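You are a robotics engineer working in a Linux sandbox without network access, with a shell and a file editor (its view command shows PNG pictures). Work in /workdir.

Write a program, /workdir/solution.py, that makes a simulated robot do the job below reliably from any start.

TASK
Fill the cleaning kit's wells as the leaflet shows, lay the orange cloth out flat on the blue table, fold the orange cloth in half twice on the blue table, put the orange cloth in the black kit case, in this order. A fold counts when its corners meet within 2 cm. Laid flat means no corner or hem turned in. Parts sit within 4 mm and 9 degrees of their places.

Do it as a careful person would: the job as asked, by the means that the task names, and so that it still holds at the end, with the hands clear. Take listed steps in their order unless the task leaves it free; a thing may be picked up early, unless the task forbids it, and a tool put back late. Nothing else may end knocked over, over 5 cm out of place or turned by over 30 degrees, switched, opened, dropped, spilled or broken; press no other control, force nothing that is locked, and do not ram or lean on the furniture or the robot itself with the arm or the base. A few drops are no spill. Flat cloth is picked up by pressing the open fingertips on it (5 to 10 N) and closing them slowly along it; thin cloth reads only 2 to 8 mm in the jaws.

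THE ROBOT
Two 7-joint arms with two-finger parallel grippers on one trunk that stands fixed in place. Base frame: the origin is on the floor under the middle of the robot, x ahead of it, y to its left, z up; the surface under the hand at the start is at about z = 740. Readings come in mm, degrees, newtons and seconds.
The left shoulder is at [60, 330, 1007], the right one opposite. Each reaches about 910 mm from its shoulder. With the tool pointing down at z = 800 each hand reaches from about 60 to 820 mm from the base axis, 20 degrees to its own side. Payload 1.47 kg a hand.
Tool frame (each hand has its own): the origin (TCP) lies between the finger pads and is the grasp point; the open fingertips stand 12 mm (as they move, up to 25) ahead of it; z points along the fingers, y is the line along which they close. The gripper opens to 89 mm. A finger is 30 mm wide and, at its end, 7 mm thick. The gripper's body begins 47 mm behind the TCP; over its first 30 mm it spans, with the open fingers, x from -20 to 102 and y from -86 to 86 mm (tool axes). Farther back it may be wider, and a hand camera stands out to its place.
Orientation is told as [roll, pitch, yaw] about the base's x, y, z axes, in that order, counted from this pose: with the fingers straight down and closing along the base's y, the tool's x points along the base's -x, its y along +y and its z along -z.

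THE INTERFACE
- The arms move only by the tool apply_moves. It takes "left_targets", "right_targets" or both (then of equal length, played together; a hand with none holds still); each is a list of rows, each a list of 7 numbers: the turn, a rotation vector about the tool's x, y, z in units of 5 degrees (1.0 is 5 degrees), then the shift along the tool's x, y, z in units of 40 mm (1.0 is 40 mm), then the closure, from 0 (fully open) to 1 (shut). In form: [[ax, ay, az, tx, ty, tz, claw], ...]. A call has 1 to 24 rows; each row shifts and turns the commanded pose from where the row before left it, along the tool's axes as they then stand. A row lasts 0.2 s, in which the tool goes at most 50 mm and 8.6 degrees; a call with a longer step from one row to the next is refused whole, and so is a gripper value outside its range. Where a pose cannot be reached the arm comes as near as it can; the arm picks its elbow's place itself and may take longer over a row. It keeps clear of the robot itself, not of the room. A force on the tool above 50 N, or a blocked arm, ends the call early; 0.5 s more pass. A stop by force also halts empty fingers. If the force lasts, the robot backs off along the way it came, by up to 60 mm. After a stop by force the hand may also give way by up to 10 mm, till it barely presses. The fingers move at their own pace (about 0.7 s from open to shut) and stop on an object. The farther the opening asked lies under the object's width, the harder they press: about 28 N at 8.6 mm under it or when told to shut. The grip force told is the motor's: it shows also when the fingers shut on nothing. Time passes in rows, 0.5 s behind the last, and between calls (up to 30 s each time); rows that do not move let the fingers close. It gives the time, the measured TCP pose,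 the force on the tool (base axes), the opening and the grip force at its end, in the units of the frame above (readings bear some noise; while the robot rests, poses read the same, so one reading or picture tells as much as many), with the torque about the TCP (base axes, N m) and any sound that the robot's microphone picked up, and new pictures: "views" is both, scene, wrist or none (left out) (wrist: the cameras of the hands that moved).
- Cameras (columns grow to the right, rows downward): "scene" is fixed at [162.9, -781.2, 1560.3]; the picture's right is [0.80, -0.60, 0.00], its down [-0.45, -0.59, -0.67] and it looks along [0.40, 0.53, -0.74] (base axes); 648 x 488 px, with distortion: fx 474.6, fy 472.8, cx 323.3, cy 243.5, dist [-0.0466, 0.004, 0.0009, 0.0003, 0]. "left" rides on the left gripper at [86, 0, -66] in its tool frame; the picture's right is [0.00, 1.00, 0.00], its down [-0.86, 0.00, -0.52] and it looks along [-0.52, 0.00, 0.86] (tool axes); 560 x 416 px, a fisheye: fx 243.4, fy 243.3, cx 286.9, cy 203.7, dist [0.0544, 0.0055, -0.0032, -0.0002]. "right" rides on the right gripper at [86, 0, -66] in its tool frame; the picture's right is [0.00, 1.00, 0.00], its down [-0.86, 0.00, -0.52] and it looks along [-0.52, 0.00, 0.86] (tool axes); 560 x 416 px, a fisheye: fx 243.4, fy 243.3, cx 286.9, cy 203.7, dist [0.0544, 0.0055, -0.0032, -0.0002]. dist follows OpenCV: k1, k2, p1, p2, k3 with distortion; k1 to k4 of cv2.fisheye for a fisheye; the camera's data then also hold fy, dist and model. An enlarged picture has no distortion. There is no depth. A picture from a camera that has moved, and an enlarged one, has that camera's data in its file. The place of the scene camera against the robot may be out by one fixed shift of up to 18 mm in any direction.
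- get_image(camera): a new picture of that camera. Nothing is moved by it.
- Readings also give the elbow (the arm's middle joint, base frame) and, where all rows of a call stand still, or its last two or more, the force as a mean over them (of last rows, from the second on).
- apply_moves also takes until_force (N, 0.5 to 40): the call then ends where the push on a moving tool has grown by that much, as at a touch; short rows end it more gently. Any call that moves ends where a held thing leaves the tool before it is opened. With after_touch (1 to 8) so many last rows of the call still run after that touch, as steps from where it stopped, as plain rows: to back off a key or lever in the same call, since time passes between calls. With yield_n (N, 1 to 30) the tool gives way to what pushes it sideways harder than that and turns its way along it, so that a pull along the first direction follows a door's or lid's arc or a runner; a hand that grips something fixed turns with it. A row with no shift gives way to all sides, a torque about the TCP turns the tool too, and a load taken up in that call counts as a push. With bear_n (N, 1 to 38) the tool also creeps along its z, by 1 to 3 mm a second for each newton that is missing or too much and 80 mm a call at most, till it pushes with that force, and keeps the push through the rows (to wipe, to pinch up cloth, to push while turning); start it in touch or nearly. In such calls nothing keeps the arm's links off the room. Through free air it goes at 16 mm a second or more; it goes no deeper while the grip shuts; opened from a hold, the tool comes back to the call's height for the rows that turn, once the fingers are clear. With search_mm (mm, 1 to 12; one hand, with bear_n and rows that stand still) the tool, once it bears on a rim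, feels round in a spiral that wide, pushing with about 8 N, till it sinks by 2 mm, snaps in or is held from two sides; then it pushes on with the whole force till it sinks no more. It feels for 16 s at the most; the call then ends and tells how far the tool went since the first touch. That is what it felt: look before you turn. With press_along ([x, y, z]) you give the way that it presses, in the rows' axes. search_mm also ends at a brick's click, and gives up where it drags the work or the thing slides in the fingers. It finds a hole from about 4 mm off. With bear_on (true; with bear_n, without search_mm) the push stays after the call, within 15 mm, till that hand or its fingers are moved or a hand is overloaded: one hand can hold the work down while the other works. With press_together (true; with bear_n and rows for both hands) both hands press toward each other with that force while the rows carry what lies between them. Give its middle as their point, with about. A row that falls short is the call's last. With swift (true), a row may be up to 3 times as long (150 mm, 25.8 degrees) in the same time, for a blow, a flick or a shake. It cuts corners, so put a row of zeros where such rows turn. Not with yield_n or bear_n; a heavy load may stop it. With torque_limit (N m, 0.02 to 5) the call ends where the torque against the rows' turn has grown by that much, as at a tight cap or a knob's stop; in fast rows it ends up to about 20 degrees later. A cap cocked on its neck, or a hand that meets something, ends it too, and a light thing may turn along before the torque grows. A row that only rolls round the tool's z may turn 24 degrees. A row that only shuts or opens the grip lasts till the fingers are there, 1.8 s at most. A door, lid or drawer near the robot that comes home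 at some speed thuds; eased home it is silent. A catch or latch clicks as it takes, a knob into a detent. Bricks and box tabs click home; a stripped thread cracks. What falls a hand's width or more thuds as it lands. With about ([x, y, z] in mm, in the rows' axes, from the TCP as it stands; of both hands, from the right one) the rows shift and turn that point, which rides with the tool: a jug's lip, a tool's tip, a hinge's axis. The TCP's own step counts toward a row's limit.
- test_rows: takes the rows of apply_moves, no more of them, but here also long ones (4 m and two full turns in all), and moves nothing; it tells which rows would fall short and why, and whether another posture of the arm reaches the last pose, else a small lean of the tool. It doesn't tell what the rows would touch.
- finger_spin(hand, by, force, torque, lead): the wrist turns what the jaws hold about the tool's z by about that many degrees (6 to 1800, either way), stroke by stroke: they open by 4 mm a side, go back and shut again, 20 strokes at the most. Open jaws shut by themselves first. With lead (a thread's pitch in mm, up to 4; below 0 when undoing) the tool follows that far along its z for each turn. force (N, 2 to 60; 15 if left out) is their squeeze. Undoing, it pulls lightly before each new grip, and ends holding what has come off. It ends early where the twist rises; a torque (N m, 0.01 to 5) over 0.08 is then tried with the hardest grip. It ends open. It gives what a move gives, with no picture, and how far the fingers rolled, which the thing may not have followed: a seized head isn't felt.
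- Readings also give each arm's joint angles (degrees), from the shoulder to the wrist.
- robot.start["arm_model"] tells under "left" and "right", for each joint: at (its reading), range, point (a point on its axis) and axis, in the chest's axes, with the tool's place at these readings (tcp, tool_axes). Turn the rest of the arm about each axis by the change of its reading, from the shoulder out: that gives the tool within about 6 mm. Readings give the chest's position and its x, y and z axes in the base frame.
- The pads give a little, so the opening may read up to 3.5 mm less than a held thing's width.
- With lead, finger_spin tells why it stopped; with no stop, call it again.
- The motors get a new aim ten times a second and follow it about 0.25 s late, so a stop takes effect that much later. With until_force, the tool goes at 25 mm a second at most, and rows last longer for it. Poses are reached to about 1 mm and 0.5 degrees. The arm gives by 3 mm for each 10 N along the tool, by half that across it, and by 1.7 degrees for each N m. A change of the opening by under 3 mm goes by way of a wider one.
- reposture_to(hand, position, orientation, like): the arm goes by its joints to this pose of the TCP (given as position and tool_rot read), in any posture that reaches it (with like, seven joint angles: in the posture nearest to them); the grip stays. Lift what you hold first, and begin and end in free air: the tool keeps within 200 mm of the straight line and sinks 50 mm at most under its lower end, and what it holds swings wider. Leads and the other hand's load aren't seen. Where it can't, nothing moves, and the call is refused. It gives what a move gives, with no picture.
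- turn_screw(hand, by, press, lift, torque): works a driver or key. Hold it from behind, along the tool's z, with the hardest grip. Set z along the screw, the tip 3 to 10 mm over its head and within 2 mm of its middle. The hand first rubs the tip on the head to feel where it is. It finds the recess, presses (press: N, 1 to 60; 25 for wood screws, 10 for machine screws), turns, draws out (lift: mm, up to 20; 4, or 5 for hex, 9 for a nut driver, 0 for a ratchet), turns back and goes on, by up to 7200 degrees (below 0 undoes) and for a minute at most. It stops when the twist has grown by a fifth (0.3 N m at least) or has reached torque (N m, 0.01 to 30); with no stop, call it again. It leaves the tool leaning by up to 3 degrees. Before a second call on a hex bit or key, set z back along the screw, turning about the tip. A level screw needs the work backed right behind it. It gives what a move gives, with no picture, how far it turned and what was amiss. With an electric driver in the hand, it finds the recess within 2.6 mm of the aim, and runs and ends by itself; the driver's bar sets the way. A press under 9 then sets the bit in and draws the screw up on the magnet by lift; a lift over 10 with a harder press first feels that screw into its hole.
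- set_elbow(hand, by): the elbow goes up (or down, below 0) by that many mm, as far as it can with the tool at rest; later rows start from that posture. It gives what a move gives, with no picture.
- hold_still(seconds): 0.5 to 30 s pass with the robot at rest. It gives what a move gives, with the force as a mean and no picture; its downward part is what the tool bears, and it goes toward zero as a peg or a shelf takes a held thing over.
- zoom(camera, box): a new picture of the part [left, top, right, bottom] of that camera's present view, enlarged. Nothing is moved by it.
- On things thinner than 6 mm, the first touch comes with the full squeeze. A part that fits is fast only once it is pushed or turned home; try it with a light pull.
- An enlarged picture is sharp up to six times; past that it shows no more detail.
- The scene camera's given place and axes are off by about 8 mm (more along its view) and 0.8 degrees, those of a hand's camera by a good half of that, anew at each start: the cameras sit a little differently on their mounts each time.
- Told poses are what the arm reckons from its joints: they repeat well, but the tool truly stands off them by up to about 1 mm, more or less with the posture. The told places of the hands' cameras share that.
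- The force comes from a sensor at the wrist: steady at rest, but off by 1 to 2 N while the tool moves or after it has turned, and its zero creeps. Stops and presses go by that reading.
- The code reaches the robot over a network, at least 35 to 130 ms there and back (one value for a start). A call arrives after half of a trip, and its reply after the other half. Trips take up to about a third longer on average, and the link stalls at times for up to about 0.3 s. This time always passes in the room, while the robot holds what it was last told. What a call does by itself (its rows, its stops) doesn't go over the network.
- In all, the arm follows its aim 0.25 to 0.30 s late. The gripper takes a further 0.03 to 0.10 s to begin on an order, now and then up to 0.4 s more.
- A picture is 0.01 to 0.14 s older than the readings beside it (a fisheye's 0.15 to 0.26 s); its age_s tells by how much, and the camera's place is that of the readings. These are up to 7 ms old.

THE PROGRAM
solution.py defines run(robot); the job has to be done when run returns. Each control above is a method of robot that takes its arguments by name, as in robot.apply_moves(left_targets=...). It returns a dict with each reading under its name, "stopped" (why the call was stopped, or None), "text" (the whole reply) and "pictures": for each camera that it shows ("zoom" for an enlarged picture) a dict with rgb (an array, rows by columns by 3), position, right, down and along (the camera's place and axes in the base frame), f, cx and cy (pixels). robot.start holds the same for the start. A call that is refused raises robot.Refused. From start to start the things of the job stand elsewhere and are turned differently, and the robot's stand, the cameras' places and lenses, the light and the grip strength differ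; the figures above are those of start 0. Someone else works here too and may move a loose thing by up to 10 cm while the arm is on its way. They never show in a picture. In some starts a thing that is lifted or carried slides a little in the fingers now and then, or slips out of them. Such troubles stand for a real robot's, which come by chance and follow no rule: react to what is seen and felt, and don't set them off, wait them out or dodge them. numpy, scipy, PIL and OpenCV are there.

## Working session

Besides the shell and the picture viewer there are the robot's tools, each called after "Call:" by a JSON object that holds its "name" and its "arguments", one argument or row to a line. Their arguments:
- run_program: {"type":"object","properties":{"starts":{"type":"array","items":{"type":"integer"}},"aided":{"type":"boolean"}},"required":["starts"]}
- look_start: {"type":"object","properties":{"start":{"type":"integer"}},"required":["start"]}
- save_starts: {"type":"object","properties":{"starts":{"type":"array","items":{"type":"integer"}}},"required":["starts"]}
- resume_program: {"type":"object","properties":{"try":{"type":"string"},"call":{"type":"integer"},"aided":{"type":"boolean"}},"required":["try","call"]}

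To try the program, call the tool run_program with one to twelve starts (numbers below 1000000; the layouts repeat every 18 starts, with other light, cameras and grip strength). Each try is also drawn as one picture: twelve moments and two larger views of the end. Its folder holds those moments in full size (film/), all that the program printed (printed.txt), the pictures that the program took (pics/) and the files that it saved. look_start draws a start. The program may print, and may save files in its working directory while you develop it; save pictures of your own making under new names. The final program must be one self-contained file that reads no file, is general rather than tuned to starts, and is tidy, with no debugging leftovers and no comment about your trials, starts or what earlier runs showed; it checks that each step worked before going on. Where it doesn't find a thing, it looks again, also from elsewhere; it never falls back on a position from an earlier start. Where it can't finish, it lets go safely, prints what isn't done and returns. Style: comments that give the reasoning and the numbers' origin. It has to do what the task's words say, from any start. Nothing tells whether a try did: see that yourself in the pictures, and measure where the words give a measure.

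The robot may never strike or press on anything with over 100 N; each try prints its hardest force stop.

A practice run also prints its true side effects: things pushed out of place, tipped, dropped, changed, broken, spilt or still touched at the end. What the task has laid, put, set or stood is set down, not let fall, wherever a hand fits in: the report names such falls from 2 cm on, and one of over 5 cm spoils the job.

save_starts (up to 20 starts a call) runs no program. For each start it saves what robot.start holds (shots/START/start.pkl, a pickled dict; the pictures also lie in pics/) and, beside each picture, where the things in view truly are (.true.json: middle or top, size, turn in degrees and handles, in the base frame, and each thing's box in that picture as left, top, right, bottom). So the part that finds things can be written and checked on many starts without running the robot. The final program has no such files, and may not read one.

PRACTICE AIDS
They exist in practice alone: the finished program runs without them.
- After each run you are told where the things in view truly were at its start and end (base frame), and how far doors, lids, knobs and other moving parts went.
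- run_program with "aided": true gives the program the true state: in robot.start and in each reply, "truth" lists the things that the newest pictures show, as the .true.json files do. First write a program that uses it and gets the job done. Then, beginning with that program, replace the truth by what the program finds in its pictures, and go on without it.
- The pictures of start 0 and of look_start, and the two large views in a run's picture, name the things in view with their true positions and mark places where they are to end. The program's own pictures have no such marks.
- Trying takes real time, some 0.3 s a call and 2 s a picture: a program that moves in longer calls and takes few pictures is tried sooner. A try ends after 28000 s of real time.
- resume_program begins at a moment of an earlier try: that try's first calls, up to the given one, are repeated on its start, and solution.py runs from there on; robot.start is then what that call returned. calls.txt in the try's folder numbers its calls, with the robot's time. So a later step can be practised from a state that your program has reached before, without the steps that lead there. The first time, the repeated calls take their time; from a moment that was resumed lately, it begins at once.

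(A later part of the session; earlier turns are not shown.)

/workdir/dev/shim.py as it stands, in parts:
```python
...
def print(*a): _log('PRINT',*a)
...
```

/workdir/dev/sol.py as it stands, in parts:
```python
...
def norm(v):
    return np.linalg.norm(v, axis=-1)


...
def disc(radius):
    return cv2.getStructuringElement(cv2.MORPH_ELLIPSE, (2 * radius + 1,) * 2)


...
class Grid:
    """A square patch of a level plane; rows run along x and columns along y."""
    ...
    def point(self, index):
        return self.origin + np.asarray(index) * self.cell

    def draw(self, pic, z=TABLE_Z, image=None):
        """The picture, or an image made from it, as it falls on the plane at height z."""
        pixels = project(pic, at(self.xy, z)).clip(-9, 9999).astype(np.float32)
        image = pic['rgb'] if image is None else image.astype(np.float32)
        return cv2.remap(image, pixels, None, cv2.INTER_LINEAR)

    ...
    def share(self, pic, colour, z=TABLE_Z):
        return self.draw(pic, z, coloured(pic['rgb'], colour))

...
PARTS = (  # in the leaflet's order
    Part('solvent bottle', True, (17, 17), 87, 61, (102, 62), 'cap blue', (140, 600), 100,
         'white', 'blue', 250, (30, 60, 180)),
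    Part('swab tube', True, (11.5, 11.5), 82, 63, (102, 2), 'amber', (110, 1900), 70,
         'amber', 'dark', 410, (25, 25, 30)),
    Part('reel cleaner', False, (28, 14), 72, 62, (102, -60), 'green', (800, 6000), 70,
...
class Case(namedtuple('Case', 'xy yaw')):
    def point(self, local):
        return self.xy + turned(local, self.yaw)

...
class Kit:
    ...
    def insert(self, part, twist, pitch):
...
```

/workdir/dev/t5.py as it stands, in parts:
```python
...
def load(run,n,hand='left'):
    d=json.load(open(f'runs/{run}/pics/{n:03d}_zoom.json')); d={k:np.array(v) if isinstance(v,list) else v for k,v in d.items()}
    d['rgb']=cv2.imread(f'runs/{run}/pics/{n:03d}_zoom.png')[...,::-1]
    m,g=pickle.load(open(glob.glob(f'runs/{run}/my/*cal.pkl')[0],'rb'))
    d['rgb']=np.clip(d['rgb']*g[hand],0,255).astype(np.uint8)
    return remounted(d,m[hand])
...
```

```bash
cd /workdir && grep -E "SURVEY|swab t|PRINT|TOP" runs/046_start2/log.txt | sed -E 's/J\[[^]]*\]//' | cut -c1-200 | tail -22 | head -14; python3 - <<'E'
import glob,re,numpy as np
e=[]
for d in sorted(glob.glob('/workdir/runs/04[2356]_start*')):
    m=None
    for l in open(d+'/log.txt'):
        if l.startswith('SURVEY'):
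            k=re.search(r"'swab': (\[.*?\])",l); m=k and np.array(eval(k.group(1)))
        if l.startswith('TOP swab') and m is not None:
            xy=np.array(eval(re.search(r'(\[.*?\])',l).group(1))); e.append([*(m[:2]-xy),m[2]-740]); m=None
print(np.round(e).astype(int).tolist())
E
```

```text
75 121.1 pick>stand_up>grip  r[477, -133, 806][0, 77, 120] g44.9 F[0, 0, 0]    |swab t ([486, -150, 785], -51.0, 0)
PRINT swab tube: it had fallen over
SURVEY case [489.1, -190.3] 269.6 {'solv': [551, -293, 827], 'swab': [488, -148, 761], 'reel': [630, -67, 785]} [1, 0, 0]
PRINT swab tube: it is no longer where it was seen
SURVEY case [489.5, -190.6] 269.6 {'solv': [552, -294, 826], 'swab': [489, -149, 760], 'reel': [631, -67, 784]} [1, 0, 0]
PRINT swab tube: it is no longer where it was seen
SURVEY case [490.9, -189.9] 269.5 {'solv': [553, -293, 826], 'swab': [489, -147, 759], 'reel': [631, -66, 782]} [1, 0, 0]
PRINT swab tube: it is no longer where it was seen
SURVEY case [489.9, -190.2] 269.5 {'solv': [552, -293, 826], 'swab': [488, -148, 759], 'reel': [630, -66, 784]} [1, 0, 0]
PRINT swab tube: it is no longer where it was seen
SURVEY case [489.6, -190.1] 269.6 {'solv': [552, -293, 828], 'swab': [488, -148, 762], 'reel': [630, -67, 786]} [1, 0, 0]
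PRINT swab tube: it is no longer where it was seen
SURVEY case [489.7, -190.7] 269.6 {'solv': [552, -293, 827], 'swab': [487, -148, 759], 'reel': [630, -67, 785]} [1, 0, 0]
PRINT swab tube: it is no longer where it was seen
[[2, -3, -1], [1, 0, 26], [0, 1, 2], [0, 4, 30], [2, 2, 24], [-1, 3, 35], [-1, 2, 30], [6, 2, 5], [0, -3, 29], [4, 2, 37], [0, -2, 31], [1, 0, 24], [6, -5, -5], [0, -7, 11], [0, -1, 28], [-1, 2, 4], [2, 3, 24], [-2, 5, 35], [-1, 0, 32], [8, 3, 4], [-2, 0, 30], [3, 1, 36], [2, -5, 31], [-1, -1, 27], [2, 2, 20], [4, -1, 4], [-1, 0, 26], [-1, -5, 11], [0, 1, 34], [2, 2, 22], [2, 1, 22], [0, 0, 29], [0, -1, 31], [1, 3, 29], [-1, -2, 30], [0, 0, 25], [0, 0, 22], [-1, 0, 25], [0, 0, 25], [0, -1, 28], [1, 1, 32], [-3, 4, 29], [2, 2, 23], [-2, 3, 36], [1, -3, 14], [1, -2, 32], [8, 2, 5], [-1, -2, 31], [4, 0, 37], [-1, -2, 30]]
```

```bash
cd /workdir && cat src/p2_eyes.py
```

```text
# ----------------------------------------------------------------------------- cameras

TABLE_RGB = np.array([80.0, 115.0, 175.0])  # pictures are balanced so that the table has this colour
COLOURS = {  # ranges of hue, saturation and value in balanced pictures
    'table': ((205, 232), (0.32, 0.75), (0.42, 1.0)),
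    'blue': ((205, 250), (0.32, 1.0), (0.35, 1.0)),
    'cap blue': ((223, 250), (0.55, 1.0), (0.35, 1.0)),
    'green': ((95, 178), (0.35, 1.0), (0.12, 1.0)),
    'amber': ((35, 60), (0.50, 1.0), (0.20, 1.0)),
    'orange': ((-25, 34), (0.20, 1.0), (0.10, 1.0)),
    'white': ((-60, 300), (0.0, 0.25), (0.55, 1.0)),
    'dark': ((-60, 300), (0.0, 0.30), (0.0, 0.52)),
}


def coloured(rgb, name):
    hsv = cv2.cvtColor(cv2.GaussianBlur(rgb, (0, 0), 0.8).astype(np.float32) / 255, cv2.COLOR_RGB2HSV)
    hsv[..., 0] = (hsv[..., 0] + 60) % 360 - 60
    low, high = np.array(COLOURS[name], np.float32).T
    return np.all((hsv >= low) & (hsv <= high), -1)


def disc(radius):
    return cv2.getStructuringElement(cv2.MORPH_ELLIPSE, (2 * radius + 1,) * 2)


def camera_axes(pic):
    return np.array([pic['right'], pic['down'], pic['along']], float)


def project(pic, points):
    x, y, z = np.moveaxis((np.asarray(points, float) - pic['position']) @ camera_axes(pic).T, -1, 0)
    if pic.get('model') == 'fisheye':
        radius = np.maximum(np.hypot(x, y), 1e-9)
        angle = np.arctan2(radius, z)
        scale = angle * np.polyval([*pic['dist'][::-1], 1.0], angle ** 2) / radius
    else:
        scale = 1 / np.maximum(z, 1.0)
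    return np.stack([pic['cx'] + pic['f'] * x * scale, pic['cy'] + pic.get('fy', pic['f']) * y * scale], -1)


def rays(pic, pixels):
    return unit(at((np.asarray(pixels) - [pic['cx'], pic['cy']]) / pic['f'], 1.0) @ camera_axes(pic))


def on_plane(pic, pixels, z):
    way = rays(pic, pixels)
    return pic['position'] + way * (z - pic['position'][2]) / way[..., 2:]


def remounted(pic, mount):
    """The picture with its camera shifted (mount[:3]) and turned (mount[3:]) in its own axes."""
    axes = camera_axes(pic)
    right, down, along = Rot.from_rotvec(mount[3:], degrees=True).as_matrix().T @ axes
    return dict(pic, position=pic['position'] + mount[:3] @ axes, right=right, down=down, along=along)


class Grid:
    """A square patch of a level plane; rows run along x and columns along y."""

    def __init__(self, centre, half, cell=1.0):
        self.cell = cell
        self.origin = np.asarray(centre[:2], float) - half
        self.xy = self.point(np.moveaxis(np.indices((int(2 * half / cell) + 1,) * 2), 0, -1))

    def point(self, index):
        return self.origin + np.asarray(index) * self.cell

    def draw(self, pic, z=TABLE_Z, image=None):
        """The picture, or an image made from it, as it falls on the plane at height z."""
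        pixels = project(pic, at(self.xy, z)).clip(-9, 9999).astype(np.float32)
        image = pic['rgb'] if image is None else image.astype(np.float32)
        return cv2.remap(image, pixels, None, cv2.INTER_LINEAR)

    def seen(self, pic, z=TABLE_Z):
        return self.draw(pic, z, np.ones(pic['rgb'].shape[:2])) > 0.99

    def share(self, pic, colour, z=TABLE_Z):
        return self.draw(pic, z, coloured(pic['rgb'], colour))

    def read(self, image, points):
        index = np.moveaxis((np.asarray(points) - self.origin) / self.cell, -1, 0)
        return map_coordinates(image, index, order=1, mode='nearest')


def table_matches(first, second, grid):
    """Pixel pairs at which two pictures show the same patch of the bare table."""
    size, reach = 24, 26  # half a patch, and twice the shift that an ill-mounted camera causes
    bare, grain = [], []
    for pic in (first, second):
        mask = cv2.erode((cv2.blur(grid.share(pic, 'table'), (7, 7)) > 0.5).astype(np.float32), disc(6))
        rgb = np.log(grid.draw(pic) + np.float32(8))
        tint = rgb[..., 0] - rgb[..., 2]  # shows the mottling, but not the arms' shadows
        mean = cv2.GaussianBlur(tint * mask, (0, 0), 8) / (cv2.GaussianBlur(mask, (0, 0), 8) + 1e-6)
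        grain.append((cv2.GaussianBlur(tint, (0, 0), 1) - mean) * mask)
        bare.append(mask)
    edge, pairs = size + reach, []
    for i in range(edge, len(grid.xy) - edge, size):
        for j in range(edge, len(grid.xy) - edge, size):
            patch = np.s_[i - size:i + size + 1, j - size:j + size + 1]
            if min(mask[patch].mean() for mask in bare) < 0.97:
                continue
            around = grain[1][i - edge:i + edge + 1, j - edge:j + edge + 1]
            score = cv2.matchTemplate(around, grain[0][patch], cv2.TM_CCOEFF_NORMED)
            _, best, _, (col, row) = cv2.minMaxLoc(score)
            if best > 0.5 and 0 < min(row, col) and max(row, col) < 2 * reach:
                before, _, after = np.array([score[row - 1:row + 2, col], score[row, col - 1:col + 2]]).T
                peak = (row, col) + 0.5 * (after - before) / (2 * best - before - after + 1e-9)
                places = at(grid.point([(i, j), peak - reach + (i, j)]), TABLE_Z)
                pairs.append([project(first, places[0]), project(second, places[1])])
    return np.array(pairs).reshape(-1, 2, 2)


def mismatch(first, second, pairs):
    """How far apart the pairs fall on the table, scaled so that lower cameras gain nothing."""
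    gaps = on_plane(first, pairs[:, 0], TABLE_Z) - on_plane(second, pairs[:, 1], TABLE_Z)
    return gaps[:, :2].ravel() * 900 / (first['position'][2] + second['position'][2] - 2 * TABLE_Z)


def robust_fit(misfit, start):
    rough = least_squares(misfit, start, loss='soft_l1', f_scale=0.5).x
    return least_squares(misfit, rough, loss='cauchy', f_scale=0.7).x


class Eyes:
    """Takes enlarged wrist pictures, corrected for the camera's mount and colour cast."""

    def __init__(self, arms):
        self.arms = arms
        self.mount = {hand: np.zeros(6) for hand in HANDS}
        self.gain = {hand: np.ones(3) for hand in HANDS}
        self.lens = {'scene': arms.robot.get_image(camera='scene')['pictures']['scene']}  # a hand's in its tool frame
        for hand in HANDS:
            pic, axes = arms.robot.get_image(camera=hand)['pictures'][hand], arms.axes(hand)
            right, down, along = camera_axes(pic) @ axes
            place = (pic['position'] - arms.tcp(hand)) @ axes
            self.lens[hand] = dict(pic, position=place, right=right, down=down, along=along)

    def zoom(self, camera, points):
        """A picture that just holds these points, given in the frame that the camera is fixed in."""
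        lens = self.lens[camera]
        pixels = project(lens, points)
        size = np.array(lens['rgb'].shape[1::-1])
        low = np.clip(pixels.min(0), 0, size - 20)
        box = [int(v) for v in (*low, *np.clip(pixels.max(0), low + 20, size))]
        return self.arms.robot.zoom(camera=camera, box=box)['pictures']['zoom']

    def shot(self, hand, points):
        return self.corrected(hand, self.zoom(hand, (points - self.arms.tcp(hand)) @ self.arms.axes(hand)))

    def corrected(self, hand, pic):
        rgb = np.clip(pic['rgb'] * self.gain[hand], 0, 255).astype(np.uint8)
        return remounted(dict(pic, rgb=rgb), self.mount[hand])

    def over(self, hand, xy, height, yaw=180.0, tilt=13.0):
        """The pose that puts the camera at that height over xy.

        The fingers hide the lower part of the view; a tilt of 13 centres the rest on xy.
        """
        q = pose(at(xy, TABLE_Z + height), yaw, -tilt * direction(yaw))
        q[:3] -= tool_axes(q) @ self.lens[hand]['position']
        return q

    def stations(self, hand, xy, height, spread):
        """Three poses in a triangle over xy, so that height shows as parallax in any direction."""
        apex = -1.4 if xy[0] > 450 else 1.4  # on the side where the arm has room
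        poses = [self.over(hand, xy + spread * np.array([ahead, aside]), height, tilt=13 - 10 * ahead)
                 for ahead, aside in ((0, -1), (apex, 0), (0, 1))]
        return poses if self.arms.tcp(hand)[1] < xy[1] else poses[::-1]

    def views(self, hand, xy, half, height=450.0):
        pics = []
        for q in self.stations(hand, np.asarray(xy[:2], float), height, 0.27 * height):
            with suppress(Setback):  # a picture from as far as the hand got will do
                self.arms.travel({hand: q}, gaps={hand: MAX_GAP})
            if not pics:
                self.arms.straighten(hand)
            pics.append(self.shot(hand, square(xy, half)))
        return pics

    def calibrate(self):
        """Find the mount errors that make four views of the table agree. Gives the views."""
        centre = {'left': np.array([520.0, 260.0]), 'right': np.array([540.0, -200.0])}
        pics = {hand: [] for hand in HANDS}
        for aside, turn, height in ((0, -90, 450), (-120, 0, 450), (120, 0, 450), (0, 90, 340)):
            goals = {hand: self.over(hand, centre[hand] + (0, aside), height, 180 + sign * turn)
                     for hand, sign in zip(HANDS, (1, -1))}
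            if not pics['left']:
                for hand in HANDS:
                    self.arms.reposture(hand, goals[hand])
            self.arms.move(goals, gaps=dict.fromkeys(HANDS, MAX_GAP))
            for hand in HANDS:
                pics[hand].append(self.shot(hand, square(centre[hand], 0.7 * height)))
        for hand in HANDS:
            table = np.concatenate([pic['rgb'][coloured(pic['rgb'], 'table')] for pic in pics[hand]])
            if len(table) < 10000:
                raise Setback('the blue table is not in view')
            self.gain[hand] = TABLE_RGB / np.median(table, 0)
            self.mount[hand] = self.best_mount(pics[hand], Grid(centre[hand], 280))
        return {hand: [self.corrected(hand, pic) for pic in pics[hand]] for hand in HANDS}

    @staticmethod
    def best_mount(pics, grid):
        matches = [(a, b, table_matches(a, b, grid)) for a, b in combinations(pics, 2)]

        def misfit(mount):
            gaps = [mismatch(remounted(a, mount), remounted(b, mount), pairs) for a, b, pairs in matches]
            # The mounts are said to be off by some 5 mm and half a degree.
            return np.concatenate(gaps + [mount / [10, 10, 10, 1, 1, 1]])

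        return robust_fit(misfit, np.zeros(6))
```

```bash
cd /workdir && grep -E "SURVEY|PRINT|TOP" runs/046_start12/log.txt | cut -c1-200 | tail -8; python3 - <<'E'
import glob,re,numpy as np,sys
sys.path.insert(0,'/workdir/dev')
from sol import *
e={p.name[:4]:[] for p in PARTS}
for d in sorted(glob.glob('/workdir/runs/04[2356]_start*')):
    done=0
    for l in open(d+'/log.txt'):
        if l.startswith('SURVEY'):
            m=re.match(r'SURVEY case (\[.*?\]) (\S+) (\{.*\}) (\[.*\])',l); case=Case(np.array(eval(m.group(1))),float(m.group(2))); mk=eval(m.group(3))
            done=done or m.group(4)=='[1, 1, 1]'
            if done:
                for p in PARTS:
                    k=mk.get(p.name[:4])
                    e[p.name[:4]].append([norm(k[:2]-case.point(p.well)),k[2]-740] if k else [99,999])
for k,v in e.items():
    v=np.array(v); print(k,len(v),'dist',np.sort(v[:,0])[-8:].round().tolist(),'z',np.sort(v[:,1])[[0,1,len(v)//2,-4,-3,-2,-1]].tolist())
E
```

```text
TOP reel cleaner [737.6, -267.6] 102.7 ([-1.4, 1.4], -0.3)
SURVEY case [538.8, -239.4] 270.3 {'swab': [539, -340, 791], 'reel': [480, -341, 796], 'solv': [601, -344, 812]} [1, 1, 1]
SURVEY case [538.7, -239.6] 270.5 {'swab': [540, -341, 790], 'reel': [480, -342, 796], 'solv': [602, -367, 769]} [0, 1, 1]
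TOP solvent bottle [600.3, -346.1] 86.7 ([-1.7, -3.1], 54.7)
TOP solvent bottle [600.3, -342.8] 113.1 ([-1.7, 0.2], 81.1)
PRINT solvent bottle: the fingers did not close on it
SURVEY case [538.1, -239.0] 270.5 {'solv': [601, -342, 818], 'swab': [539, -339, 791], 'reel': [479, -341, 796]} [1, 1, 1]
PRINT all done
solv 88 dist [3.0, 3.0, 3.0, 3.0, 3.0, 3.0, 3.0, 26.0] z [29.0, 72.0, 85.0, 88.0, 89.0, 89.0, 89.0]
swab 88 dist [6.0, 6.0, 6.0, 6.0, 7.0, 7.0, 7.0, 8.0] z [38.0, 38.0, 45.0, 57.0, 57.0, 58.0, 60.0]
reel 88 dist [2.0, 2.0, 2.0, 2.0, 2.0, 2.0, 2.0, 2.0] z [48.0, 50.0, 55.0, 58.0, 59.0, 59.0, 59.0]
```

```bash
cd /workdir && for s in 8 10 17; do grep -B3 "fell short" runs/046_start$s/log.txt | cut -c1-420; done | head -20; grep -B2 -A1 "left the tool" runs/046_start*/log.txt | grep -v PRINT | sed -E 's/runs\/046_start//; s/\/log.txt//; s/J\[[^]]*\]//g' | cut -c1-260 | head -24
```

```text
119 220.7 press>bear>grip {'bear_n': 5.437634598092256} l[370, 293, 767][12, 0, -139] g6.0 F[-1, 1, 8] J[-58, -11, 72, 163, 61, 20, -3, 1298] r[512, 138, 767][-12, 0, -138] g5.2 F[0, -1, 6] J[17, 56, 37, 78, -22, 55, 11, 1135]   |orange ([508, 77, 741, 313, 294, 741, 451, 278, 741, 599, 269, 742], 0.74)
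120 226.0 lay_by_hem>pull>slide {'bear_n': 5.437634598092256} l[279, 367, 768][12, 2, 180] g6.4 F[1, 0, 4] J[-52, -25, 45, 174, 54, 37, -58, 1289] r[254, 156, 767][-12, 0, -180] g5.2 F[1, 0, 4] J[39, 27, 27, 127, -17, 19, 78, 1248]   |orange ([209, 117, 733, 242, 411, 741, 432, 278, 741, 414, 178, 742], 0.85)
121 227.6 lay_by_hem>pull>slide  l[258, 367, 816][12, 0, -180] g6.4 F[0, 0, 0] J[-50, -46, 37, 175, 44, 59, -52, 1241] r[252, 156, 824][-12, 0, -180] g5.6 F[0, 0, 0] J[34, 19, 33, 126, -10, 27, 73, 1270]   |orange ([209, 118, 731, 241, 411, 741, 432, 278, 741, 414, 178, 742], 0.86)
PRINT laying the cloth flat: the left hand fell short of its goal
213 399.7 press>bear>grip {'bear_n': 5.29194538275663} l[418, 305, 767][12, 1, -148] g6.0 F[-1, 1, 4] J[-54, 4, 57, 157, 25, 14, 10, 1297] r[496, 200, 768][-12, 1, -140] g4.8 F[0, -2, 6] J[25, 62, 37, 68, -24, 57, 18, 1109]   |orange ([463, 201, 745, 363, 316, 741, 514, 255, 751, 620, 287, 763], 0.47)
214 405.0 lay_by_hem>pull>slide {'bear_n': 5.29194538275663} l[268, 370, 768][12, 2, 180] g6.0 F[0, 0, -2] J[-49, -26, 40, 175, 51, 38, -57, 1288] r[253, 232, 768][-12, 0, -180] g4.8 F[0, -1, 6] J[46, 36, 24, 110, -21, 26, 83, 1215]   |orange ([227, 253, 743, 236, 412, 741, 376, 260, 753, 433, 220, 746], 0.57)
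215 407.0 lay_by_hem>pull>slide  l[257, 369, 821][12, 0, 180] g6.0 F[-1, 1, -2] J[-48, -46, 33, 175, 41, 59, -51, 1244] r[251, 231, 825][-12, 0, -180] g5.2 F[0, 0, 0] J[44, 30, 28, 110, -17, 33, 81, 1239]   |orange ([228, 253, 743, 237, 411, 741, 377, 261, 752, 433, 220, 746], 0.57)
PRINT laying the cloth flat: the left hand fell short of its goal
319 705.3 press>bear>grip {'bear_n': 4.986988067353827} l[496, 260, 768][15, 0, 161] g6.1 F[-1, -2, 5] J[-47, 28, 50, 131, -11, 36, -9, 1250] r[451, 152, 768][-15, 2, 168] g6.1 F[-1, -1, 6] J[53, 36, -3, 106, 17, 25, 48, 1211]   |orange ([403, 124, 741, 466, 245, 752, 653, 212, 743, 595, 271, 741], 0.49)
320 709.6 lay_by_hem>pull>slide {'bear_n': 4.986988067353827} l[313, 351, 767][15, 1, -180] g5.1 F[-1, -3, 2] J[-144, 20, 122, 171, -6, 24, -14, 1292] r[304, 220, 767][-16, 0, -180] g6.1 F[0, 0, 4] J[64, 34, 2, 110, 15, 22, 52, 1222]   |orange ([262, 185, 733, 291, 323, 751, 489, 313, 744, 461, 333, 741], 0.57)
321 711.0 lay_by_hem>pull>slide  l[302, 345, 820][15, 0, 180] g5.1 F[-1, -2, 0] J[-158, 36, 136, 170, -14, 42, -5, 1267] r[304, 219, 826][-16, 0, -180] g6.1 F[0, 0, 0] J[64, 27, 0, 110, 13, 30, 54, 1245]   |orange ([266, 173, 733, 289, 325, 752, 489, 314, 744, 460, 333, 741], 0.58)
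PRINT laying the cloth flat: the left hand fell short of its goal
10-51 81.1 do_job>fill>pick {'until_force': 6} r[560, -54, 803][0, 0, -150] g41.2 F[0, 0, 0]   
10-52 82.3 pick>close_on>grip  r[560, -54, 802][0, 0, -150] g22.4 F[0, 0, 0]    |swab t ([561, -54, 781], 76.0, 1)
10:53 84.4 do_job>fill>pick  r[560, -54, 921][0, 0, -150] g0.0 F[0, 0, 0]  ['stopped in row 5 (right hand): the held thing left the tool']  |swab t ([562, -53, 781], 84.0, 0)
10-54 87.8 survey>views>travel  r[492, -58, 1106][0, 13, -180] g88.8 F[0, 0, 0]   
--
10-86 138.6 pick>close_on>grip  r[547, -149, 802][0, 0, -162] g28.1 F[0, 0, 0]    |reel c ([547, -149, 776], -161.0, 1)
10-87 140.2 do_job>fill>pick  r[547, -149, 920][0, 0, -162] g0.0 F[0, 0, 0]    |reel c ([571, -79, 754], 139.0, 90)
10:88 141.0 do_job>fill>insert  r[547, -149, 920][0, 0, -162] g0.0 F[0, 0, 0][0.04, -0.01, 0.0]  ['stopped in row 1 (right hand): the held thing left the tool'] 
10-89 143.4 survey>views>travel  r[491, -59, 1106][0, 13, 180] g88.8 F[0, 0, 0]   
--
10-127 210.9 fill>pick>stand_up {'until_force': 6} r[389, -100, 772][0, -15, -60] g72.0 F[0, 0, 0]   
10-128 212.5 stand_up>close_on>grip  r[389, -100, 772][0, -15, -60] g56.0 F[0, 0, 0]    |reel c ([398, -114, 758], -150.0, 90)
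10:129 215.6 fill>pick>stand_up  r[389, -101, 909][7, -9, -97] g0.0 F[0, 0, 0]  ['heard: thud', 'stopped in row 13 (right hand): the held thing left the tool']  |reel c ([397, -110, 758], -160.0, 90)
10-130 219.2 survey>views>travel  r[492, -59, 1106][0, 13, 180] g88.8 F[0, 0, 0]   
--
14-155 313.7 take_at_edge>take>grip  l[315, 335, 762][46, 0, 180] g1.6 F[-4, -6, 10]  r[314, 66, 761][-45, 0, 180] g2.3 F[0, 1, 0]   
14-DRAWN [[1.0, 0.1], [0.0, 0.0]]
14:157 315.3 do_job>fold>carry  l[319, 337, 778][47, -9, -172] g0.0 F[-4, -2, 3]  r[318, 65, 779][-48, -9, 172] g2.1 F[0, 0, 0]  ['stopped in row 4 (left hand): the held thing left the tool']  |orange ([326, 58, 781, 320, 340, 729, 609, 355, 743, 612, 59, 741]
14-158 316.5 drop>back_out>grip  l[319, 337, 778][47, -9, -172] g55.1 F[-4, -2, 3]    |orange ([326, 58, 781, 317, 347, 723, 603, 360, 743, 612, 63, 741], 0.98)
--
2-52 77.4 pick>close_on>grip  r[709, -333, 803][0, 0, 120] g22.2 F[0, 0, 0]    |swab t ([709, -333, 781], -45.0, 0)
2-53 79.0 do_job>fill>pick  r[709, -333, 920][0, 0, 120] g22.2 F[0, 0, -1]    |swab t ([709, -333, 898], -45.0, 0)
2:54 80.8 do_job>fill>insert  r[607, -320, 922][0, 0, 140] g0.0 F[1, 0, 2][-0.01, 0.12, 0.0]  ['heard: thud', 'stopped in row 7 (right hand): the held thing left the tool']  |swab t ([724, -379, 751], 29.0, 90)
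2-55 83.5 survey>views>travel  r[492, -300, 1105][0, 13, 180] g88.9 F[0, 0, 0]   
```

```bash
cd /workdir && python3 - <<'E'
import glob,re,collections
c=collections.defaultdict(list)
for d in sorted(glob.glob('/workdir/runs/04[56]_start*')):
    for l in open(d+'/log.txt'):
        for m in re.finditer(r' ([lr])(\[[^]]*\])(\[[^]]*\]) g\S+ F\S+ \S+ \S+ J(\[[^]]*\])',l):
            J=eval(m.group(4))
            if J[3]>=170: c[m.group(1)+l.split()[2]].append((d[14:].replace('_start','/'),m.group(2),J[:4]))
for k,v in c.items(): print(k,len(v),str(sorted(v,key=lambda x:-x[2][3])[:3]).replace(' ',''))
E
cat dev/ik.py | head -40
```

```text
ltake_at_edge>pull>slide 26 [('045/11','[256,363,766]',[-8,-25,-12,180]),('045/9','[256,376,766]',[-7,-25,-20,180]),('046/10','[255,367,765]',[-6,-25,-18,180])]
llook>views>travel 15 [('045/1','[309,311,972]',[17,-80,-9,174]),('045/17','[314,312,972]',[-10,-80,16,174]),('046/4','[312,310,972]',[16,-78,-8,174])]
llay_by_hem>pull>slide 44 [('045/8','[255,367,765]',[-14,-24,-6,180]),('046/10','[258,368,765]',[-12,-24,-8,180]),('046/10','[257,368,765]',[14,-31,-52,180])]
lpull>slide>press 3 [('046/10','[302,370,776]',[0,-17,-18,171]),('045/11','[312,365,776]',[-2,-15,-13,170]),('045/9','[303,378,776]',[0,-16,-20,170])]
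lpress>bear>grip 5 [('046/8','[283,340,756]',[-2,-17,-2,178]),('046/10','[304,368,767]',[3,-14,-19,171]),('045/11','[312,363,767]',[0,-12,-14,170])]
ltake_at_edge>x>take 1 [('045/11','[213,351,770]',[16,-15,-68,170])]
ltake_at_edge>push>slide 12 [('046/10','[285,337,756]',[3,-17,-8,179]),('045/11','[286,337,756]',[8,-17,-14,178]),('045/8','[286,339,755]',[6,-16,-12,178])]
rlook>views>travel 2 [('045/3','[318,-254,972]',[31,-69,-7,171]),('046/3','[317,-256,972]',[31,-70,-7,171])]
ldrop>back_out>grip 4 [('046/10','[256,370,821]',[-49,-46,34,175]),('046/8','[258,367,817]',[-51,-46,38,175]),('045/9','[253,374,778]',[-51,-26,29,174])]
lslide>press>travel 3 [('046/8','[283,340,793]',[-2,-30,-1,178]),('045/9','[303,377,804]',[-3,-24,-18,170]),('046/10','[304,370,804]',[-3,-24,-16,170])]
lfold>take_at_edge>take 1 [('046/10','[213,354,771]',[19,-19,-75,170])]
lpush>slide>press 1 [('046/8','[283,340,764]',[-2,-20,-2,178])]
import sys,pickle; sys.path.insert(0,'/workdir/dev')
from sol import *
S=pickle.load(open('/workdir/shots/0/start.pkl','rb')); AM=S['arm_model']; CH=np.array([0,0,1006.9])
def joints(h): return [{k:AM[h][k][i] for k in('at','range','point','axis')} for i in range(7)]
def fk(h,th,chain=False):
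    R=np.eye(3); t=np.zeros(3); pts=[];axs=[]
    for j,a in zip(joints(h),th):
        p=np.array(j['point']); ax=np.array(j['axis']); pts.append(R@p+t+CH); axs.append(R@ax)
        r=Rot.from_rotvec(unit(ax)*(a-j['at']),degrees=True).as_matrix(); t=t+R@(p-r@p); R=R@r
    out=R@np.array(AM[h]['tcp'])+t+CH, R@np.array(AM[h]['tool_axes']).T
    return out+(np.array(pts),np.array(axs)) if chain else out
def ik(h,q,th,n=30):
    th=np.array(th,float); lo,hi=np.array([j['range'] for j in joints(h)]).T; G=tool_axes(q)
    for _ in range(n):
        p,R,pts,axs=fk(h,th,True); e=np.r_[q[:3]-p,200*Rot.from_matrix(G@R.T).as_rotvec()]
        if norm(e)<0.3: break
        J=np.vstack([np.cross(axs,p-pts).T,200*axs.T]); W=np.ones(7)
        for _ in range(2):
            d=W*(J.T@np.linalg.solve((J*W)@J.T+25*np.eye(6),e)); W=np.where(((th<=lo+.01)&(d<0))|((th>=hi-.01)&(d>0)),1e-6,W)
        th=np.clip(th+np.clip(np.degrees(d),-8,8),lo,hi)
    return th,norm(e)
def trace(h,qs,show=True):
    sign=-1 if h=='left' else 1; q0=pose([500,SIDEWAYS[h]*150+150,900],180); m=mid_yaw(h,q0)
    th,_=ik(h,q0,[sign*(m-180),-10,0,120,0,70,sign*(m-180)],200); out=[]
    for q in qs:
        worst=0
        for s in np.linspace(0,1,13)[1:]: th,e=ik(h,q0+(q-q0)*s,th); worst=max(worst,e)
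        q0=q; out.append(worst)
        if show: print(' ',h[0],np.round(q).astype(int).tolist(),np.round(th).astype(int).tolist(),'err %.0f'%worst,'stretch %.0f'%stretch(h,q))
    return out
if __name__=='__main__':
    print([j['range'] for j in joints('left')],[j['range'] for j in joints('right')])
    print(np.round(fk('left',S['left_joint angles'])[1],2))
    for x0,py in((230,260),(230,320),(280,230),(380,130)):
        print(x0,py)
        for h,side in SIDEWAYS.items():
            trace(h,[by_tips(h,(x0+x,py+side*127),z,180-side*r,(0,-side*l)) for x,z,r,l in((-18,0,180,45),(122,100,90,65),(262,15,0,45))])
```

```bash
cd /workdir && cat > dev/t12.py <<'E'
import sys,glob,pickle; sys.path.insert(0,'/workdir/dev')
from sol import *
ims=[];n=0
for f in sorted(glob.glob('/workdir/runs/%s_start*/my/*_scene.pkl'%sys.argv[1])):
    pic,m=pickle.load(open(f,'rb')); grid=Grid(m,240)
    cloth = cv2.morphologyEx(grid.share(pic, 'orange'), cv2.MORPH_OPEN, disc(4)) > 0.5
    hidden = cv2.erode((~cloth & (grid.share(pic, 'blue') < 0.5)).astype(np.uint8), disc(4)) > 0
    points=grid.xy[cloth]
    if np.ptp(points[:,0])<200: continue
    for side in (1,-1):
        n+=1
        tip = points[np.argsort(points @ (1, side))[-500:]].mean(0)
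        if hidden[norm(grid.xy-tip)<30].any():
            im=grid.draw(pic).copy(); e=hidden^(cv2.erode(hidden.astype(np.uint8),disc(1))>0); im[e]=(255,0,255); cv2.circle(im,tuple((tip-grid.origin).astype(int)[::-1].tolist()),30,(0,255,0),1)
            im=np.ascontiguousarray(im[::-1,::-1][120:400]); cv2.putText(im,f[14:-10],(2,14),0,.5,(255,255,255),1); ims.append(im)
print(n,len(ims)); ims=ims[:9]
while len(ims)%3: ims.append(ims[0]*0)
cv2.imwrite('/workdir/pics/a.png',np.vstack([np.hstack(ims[i:i+3]) for i in range(0,len(ims),3)])[...,::-1])
E
python3 dev/t12.py 046
```

```text
Traceback (most recent call last):
  File "/workdir/dev/t12.py", line 9, in <module>
    if np.ptp(points[:,0])<200: continue
       ~~~~~~^^^^^^^^^^^^^
ValueError: zero-size array to reduction operation maximum which has no identity
```

View /workdir/pics/a.png

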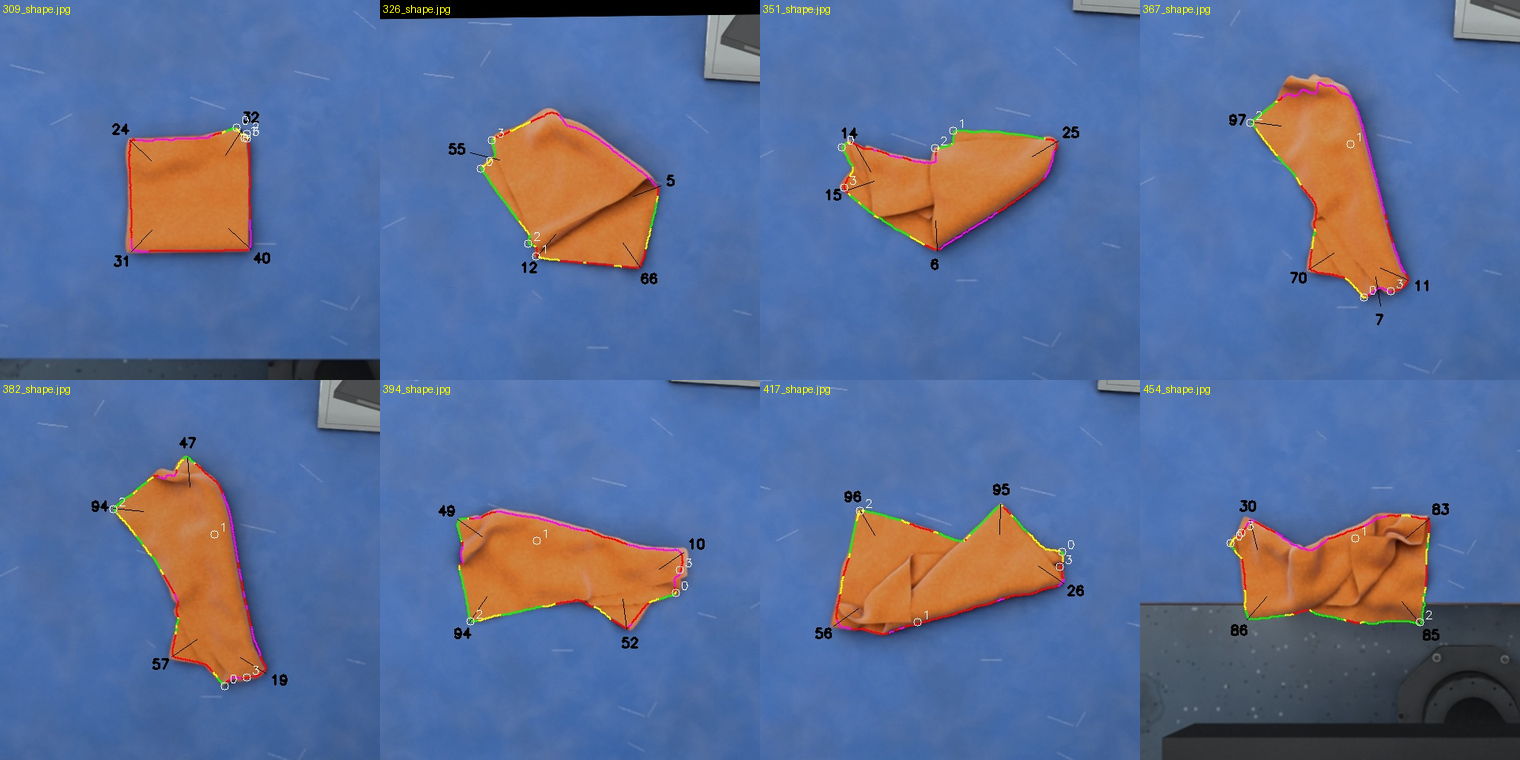

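```bash
cd /workdir && sed -i 's/if np.ptp(points\[:,0\])<200: continue/if m[0]-[330, 280, 330, 330, 280, 330, 330, 280, 230, 230, 230, 230, 380, 330, 330, 280, 280, 280][int(f.split("start")[1].split("\/")[0])%18]<200: continue/; s/cv2.circle(im,tuple((tip/cv2.circle(im,tuple((np.nan_to_num(tip)/; s/if hidden\[norm/if not len(points) or hidden[norm/' dev/t12.py && python3 dev/t12.py 046
```

```text
100 17
```

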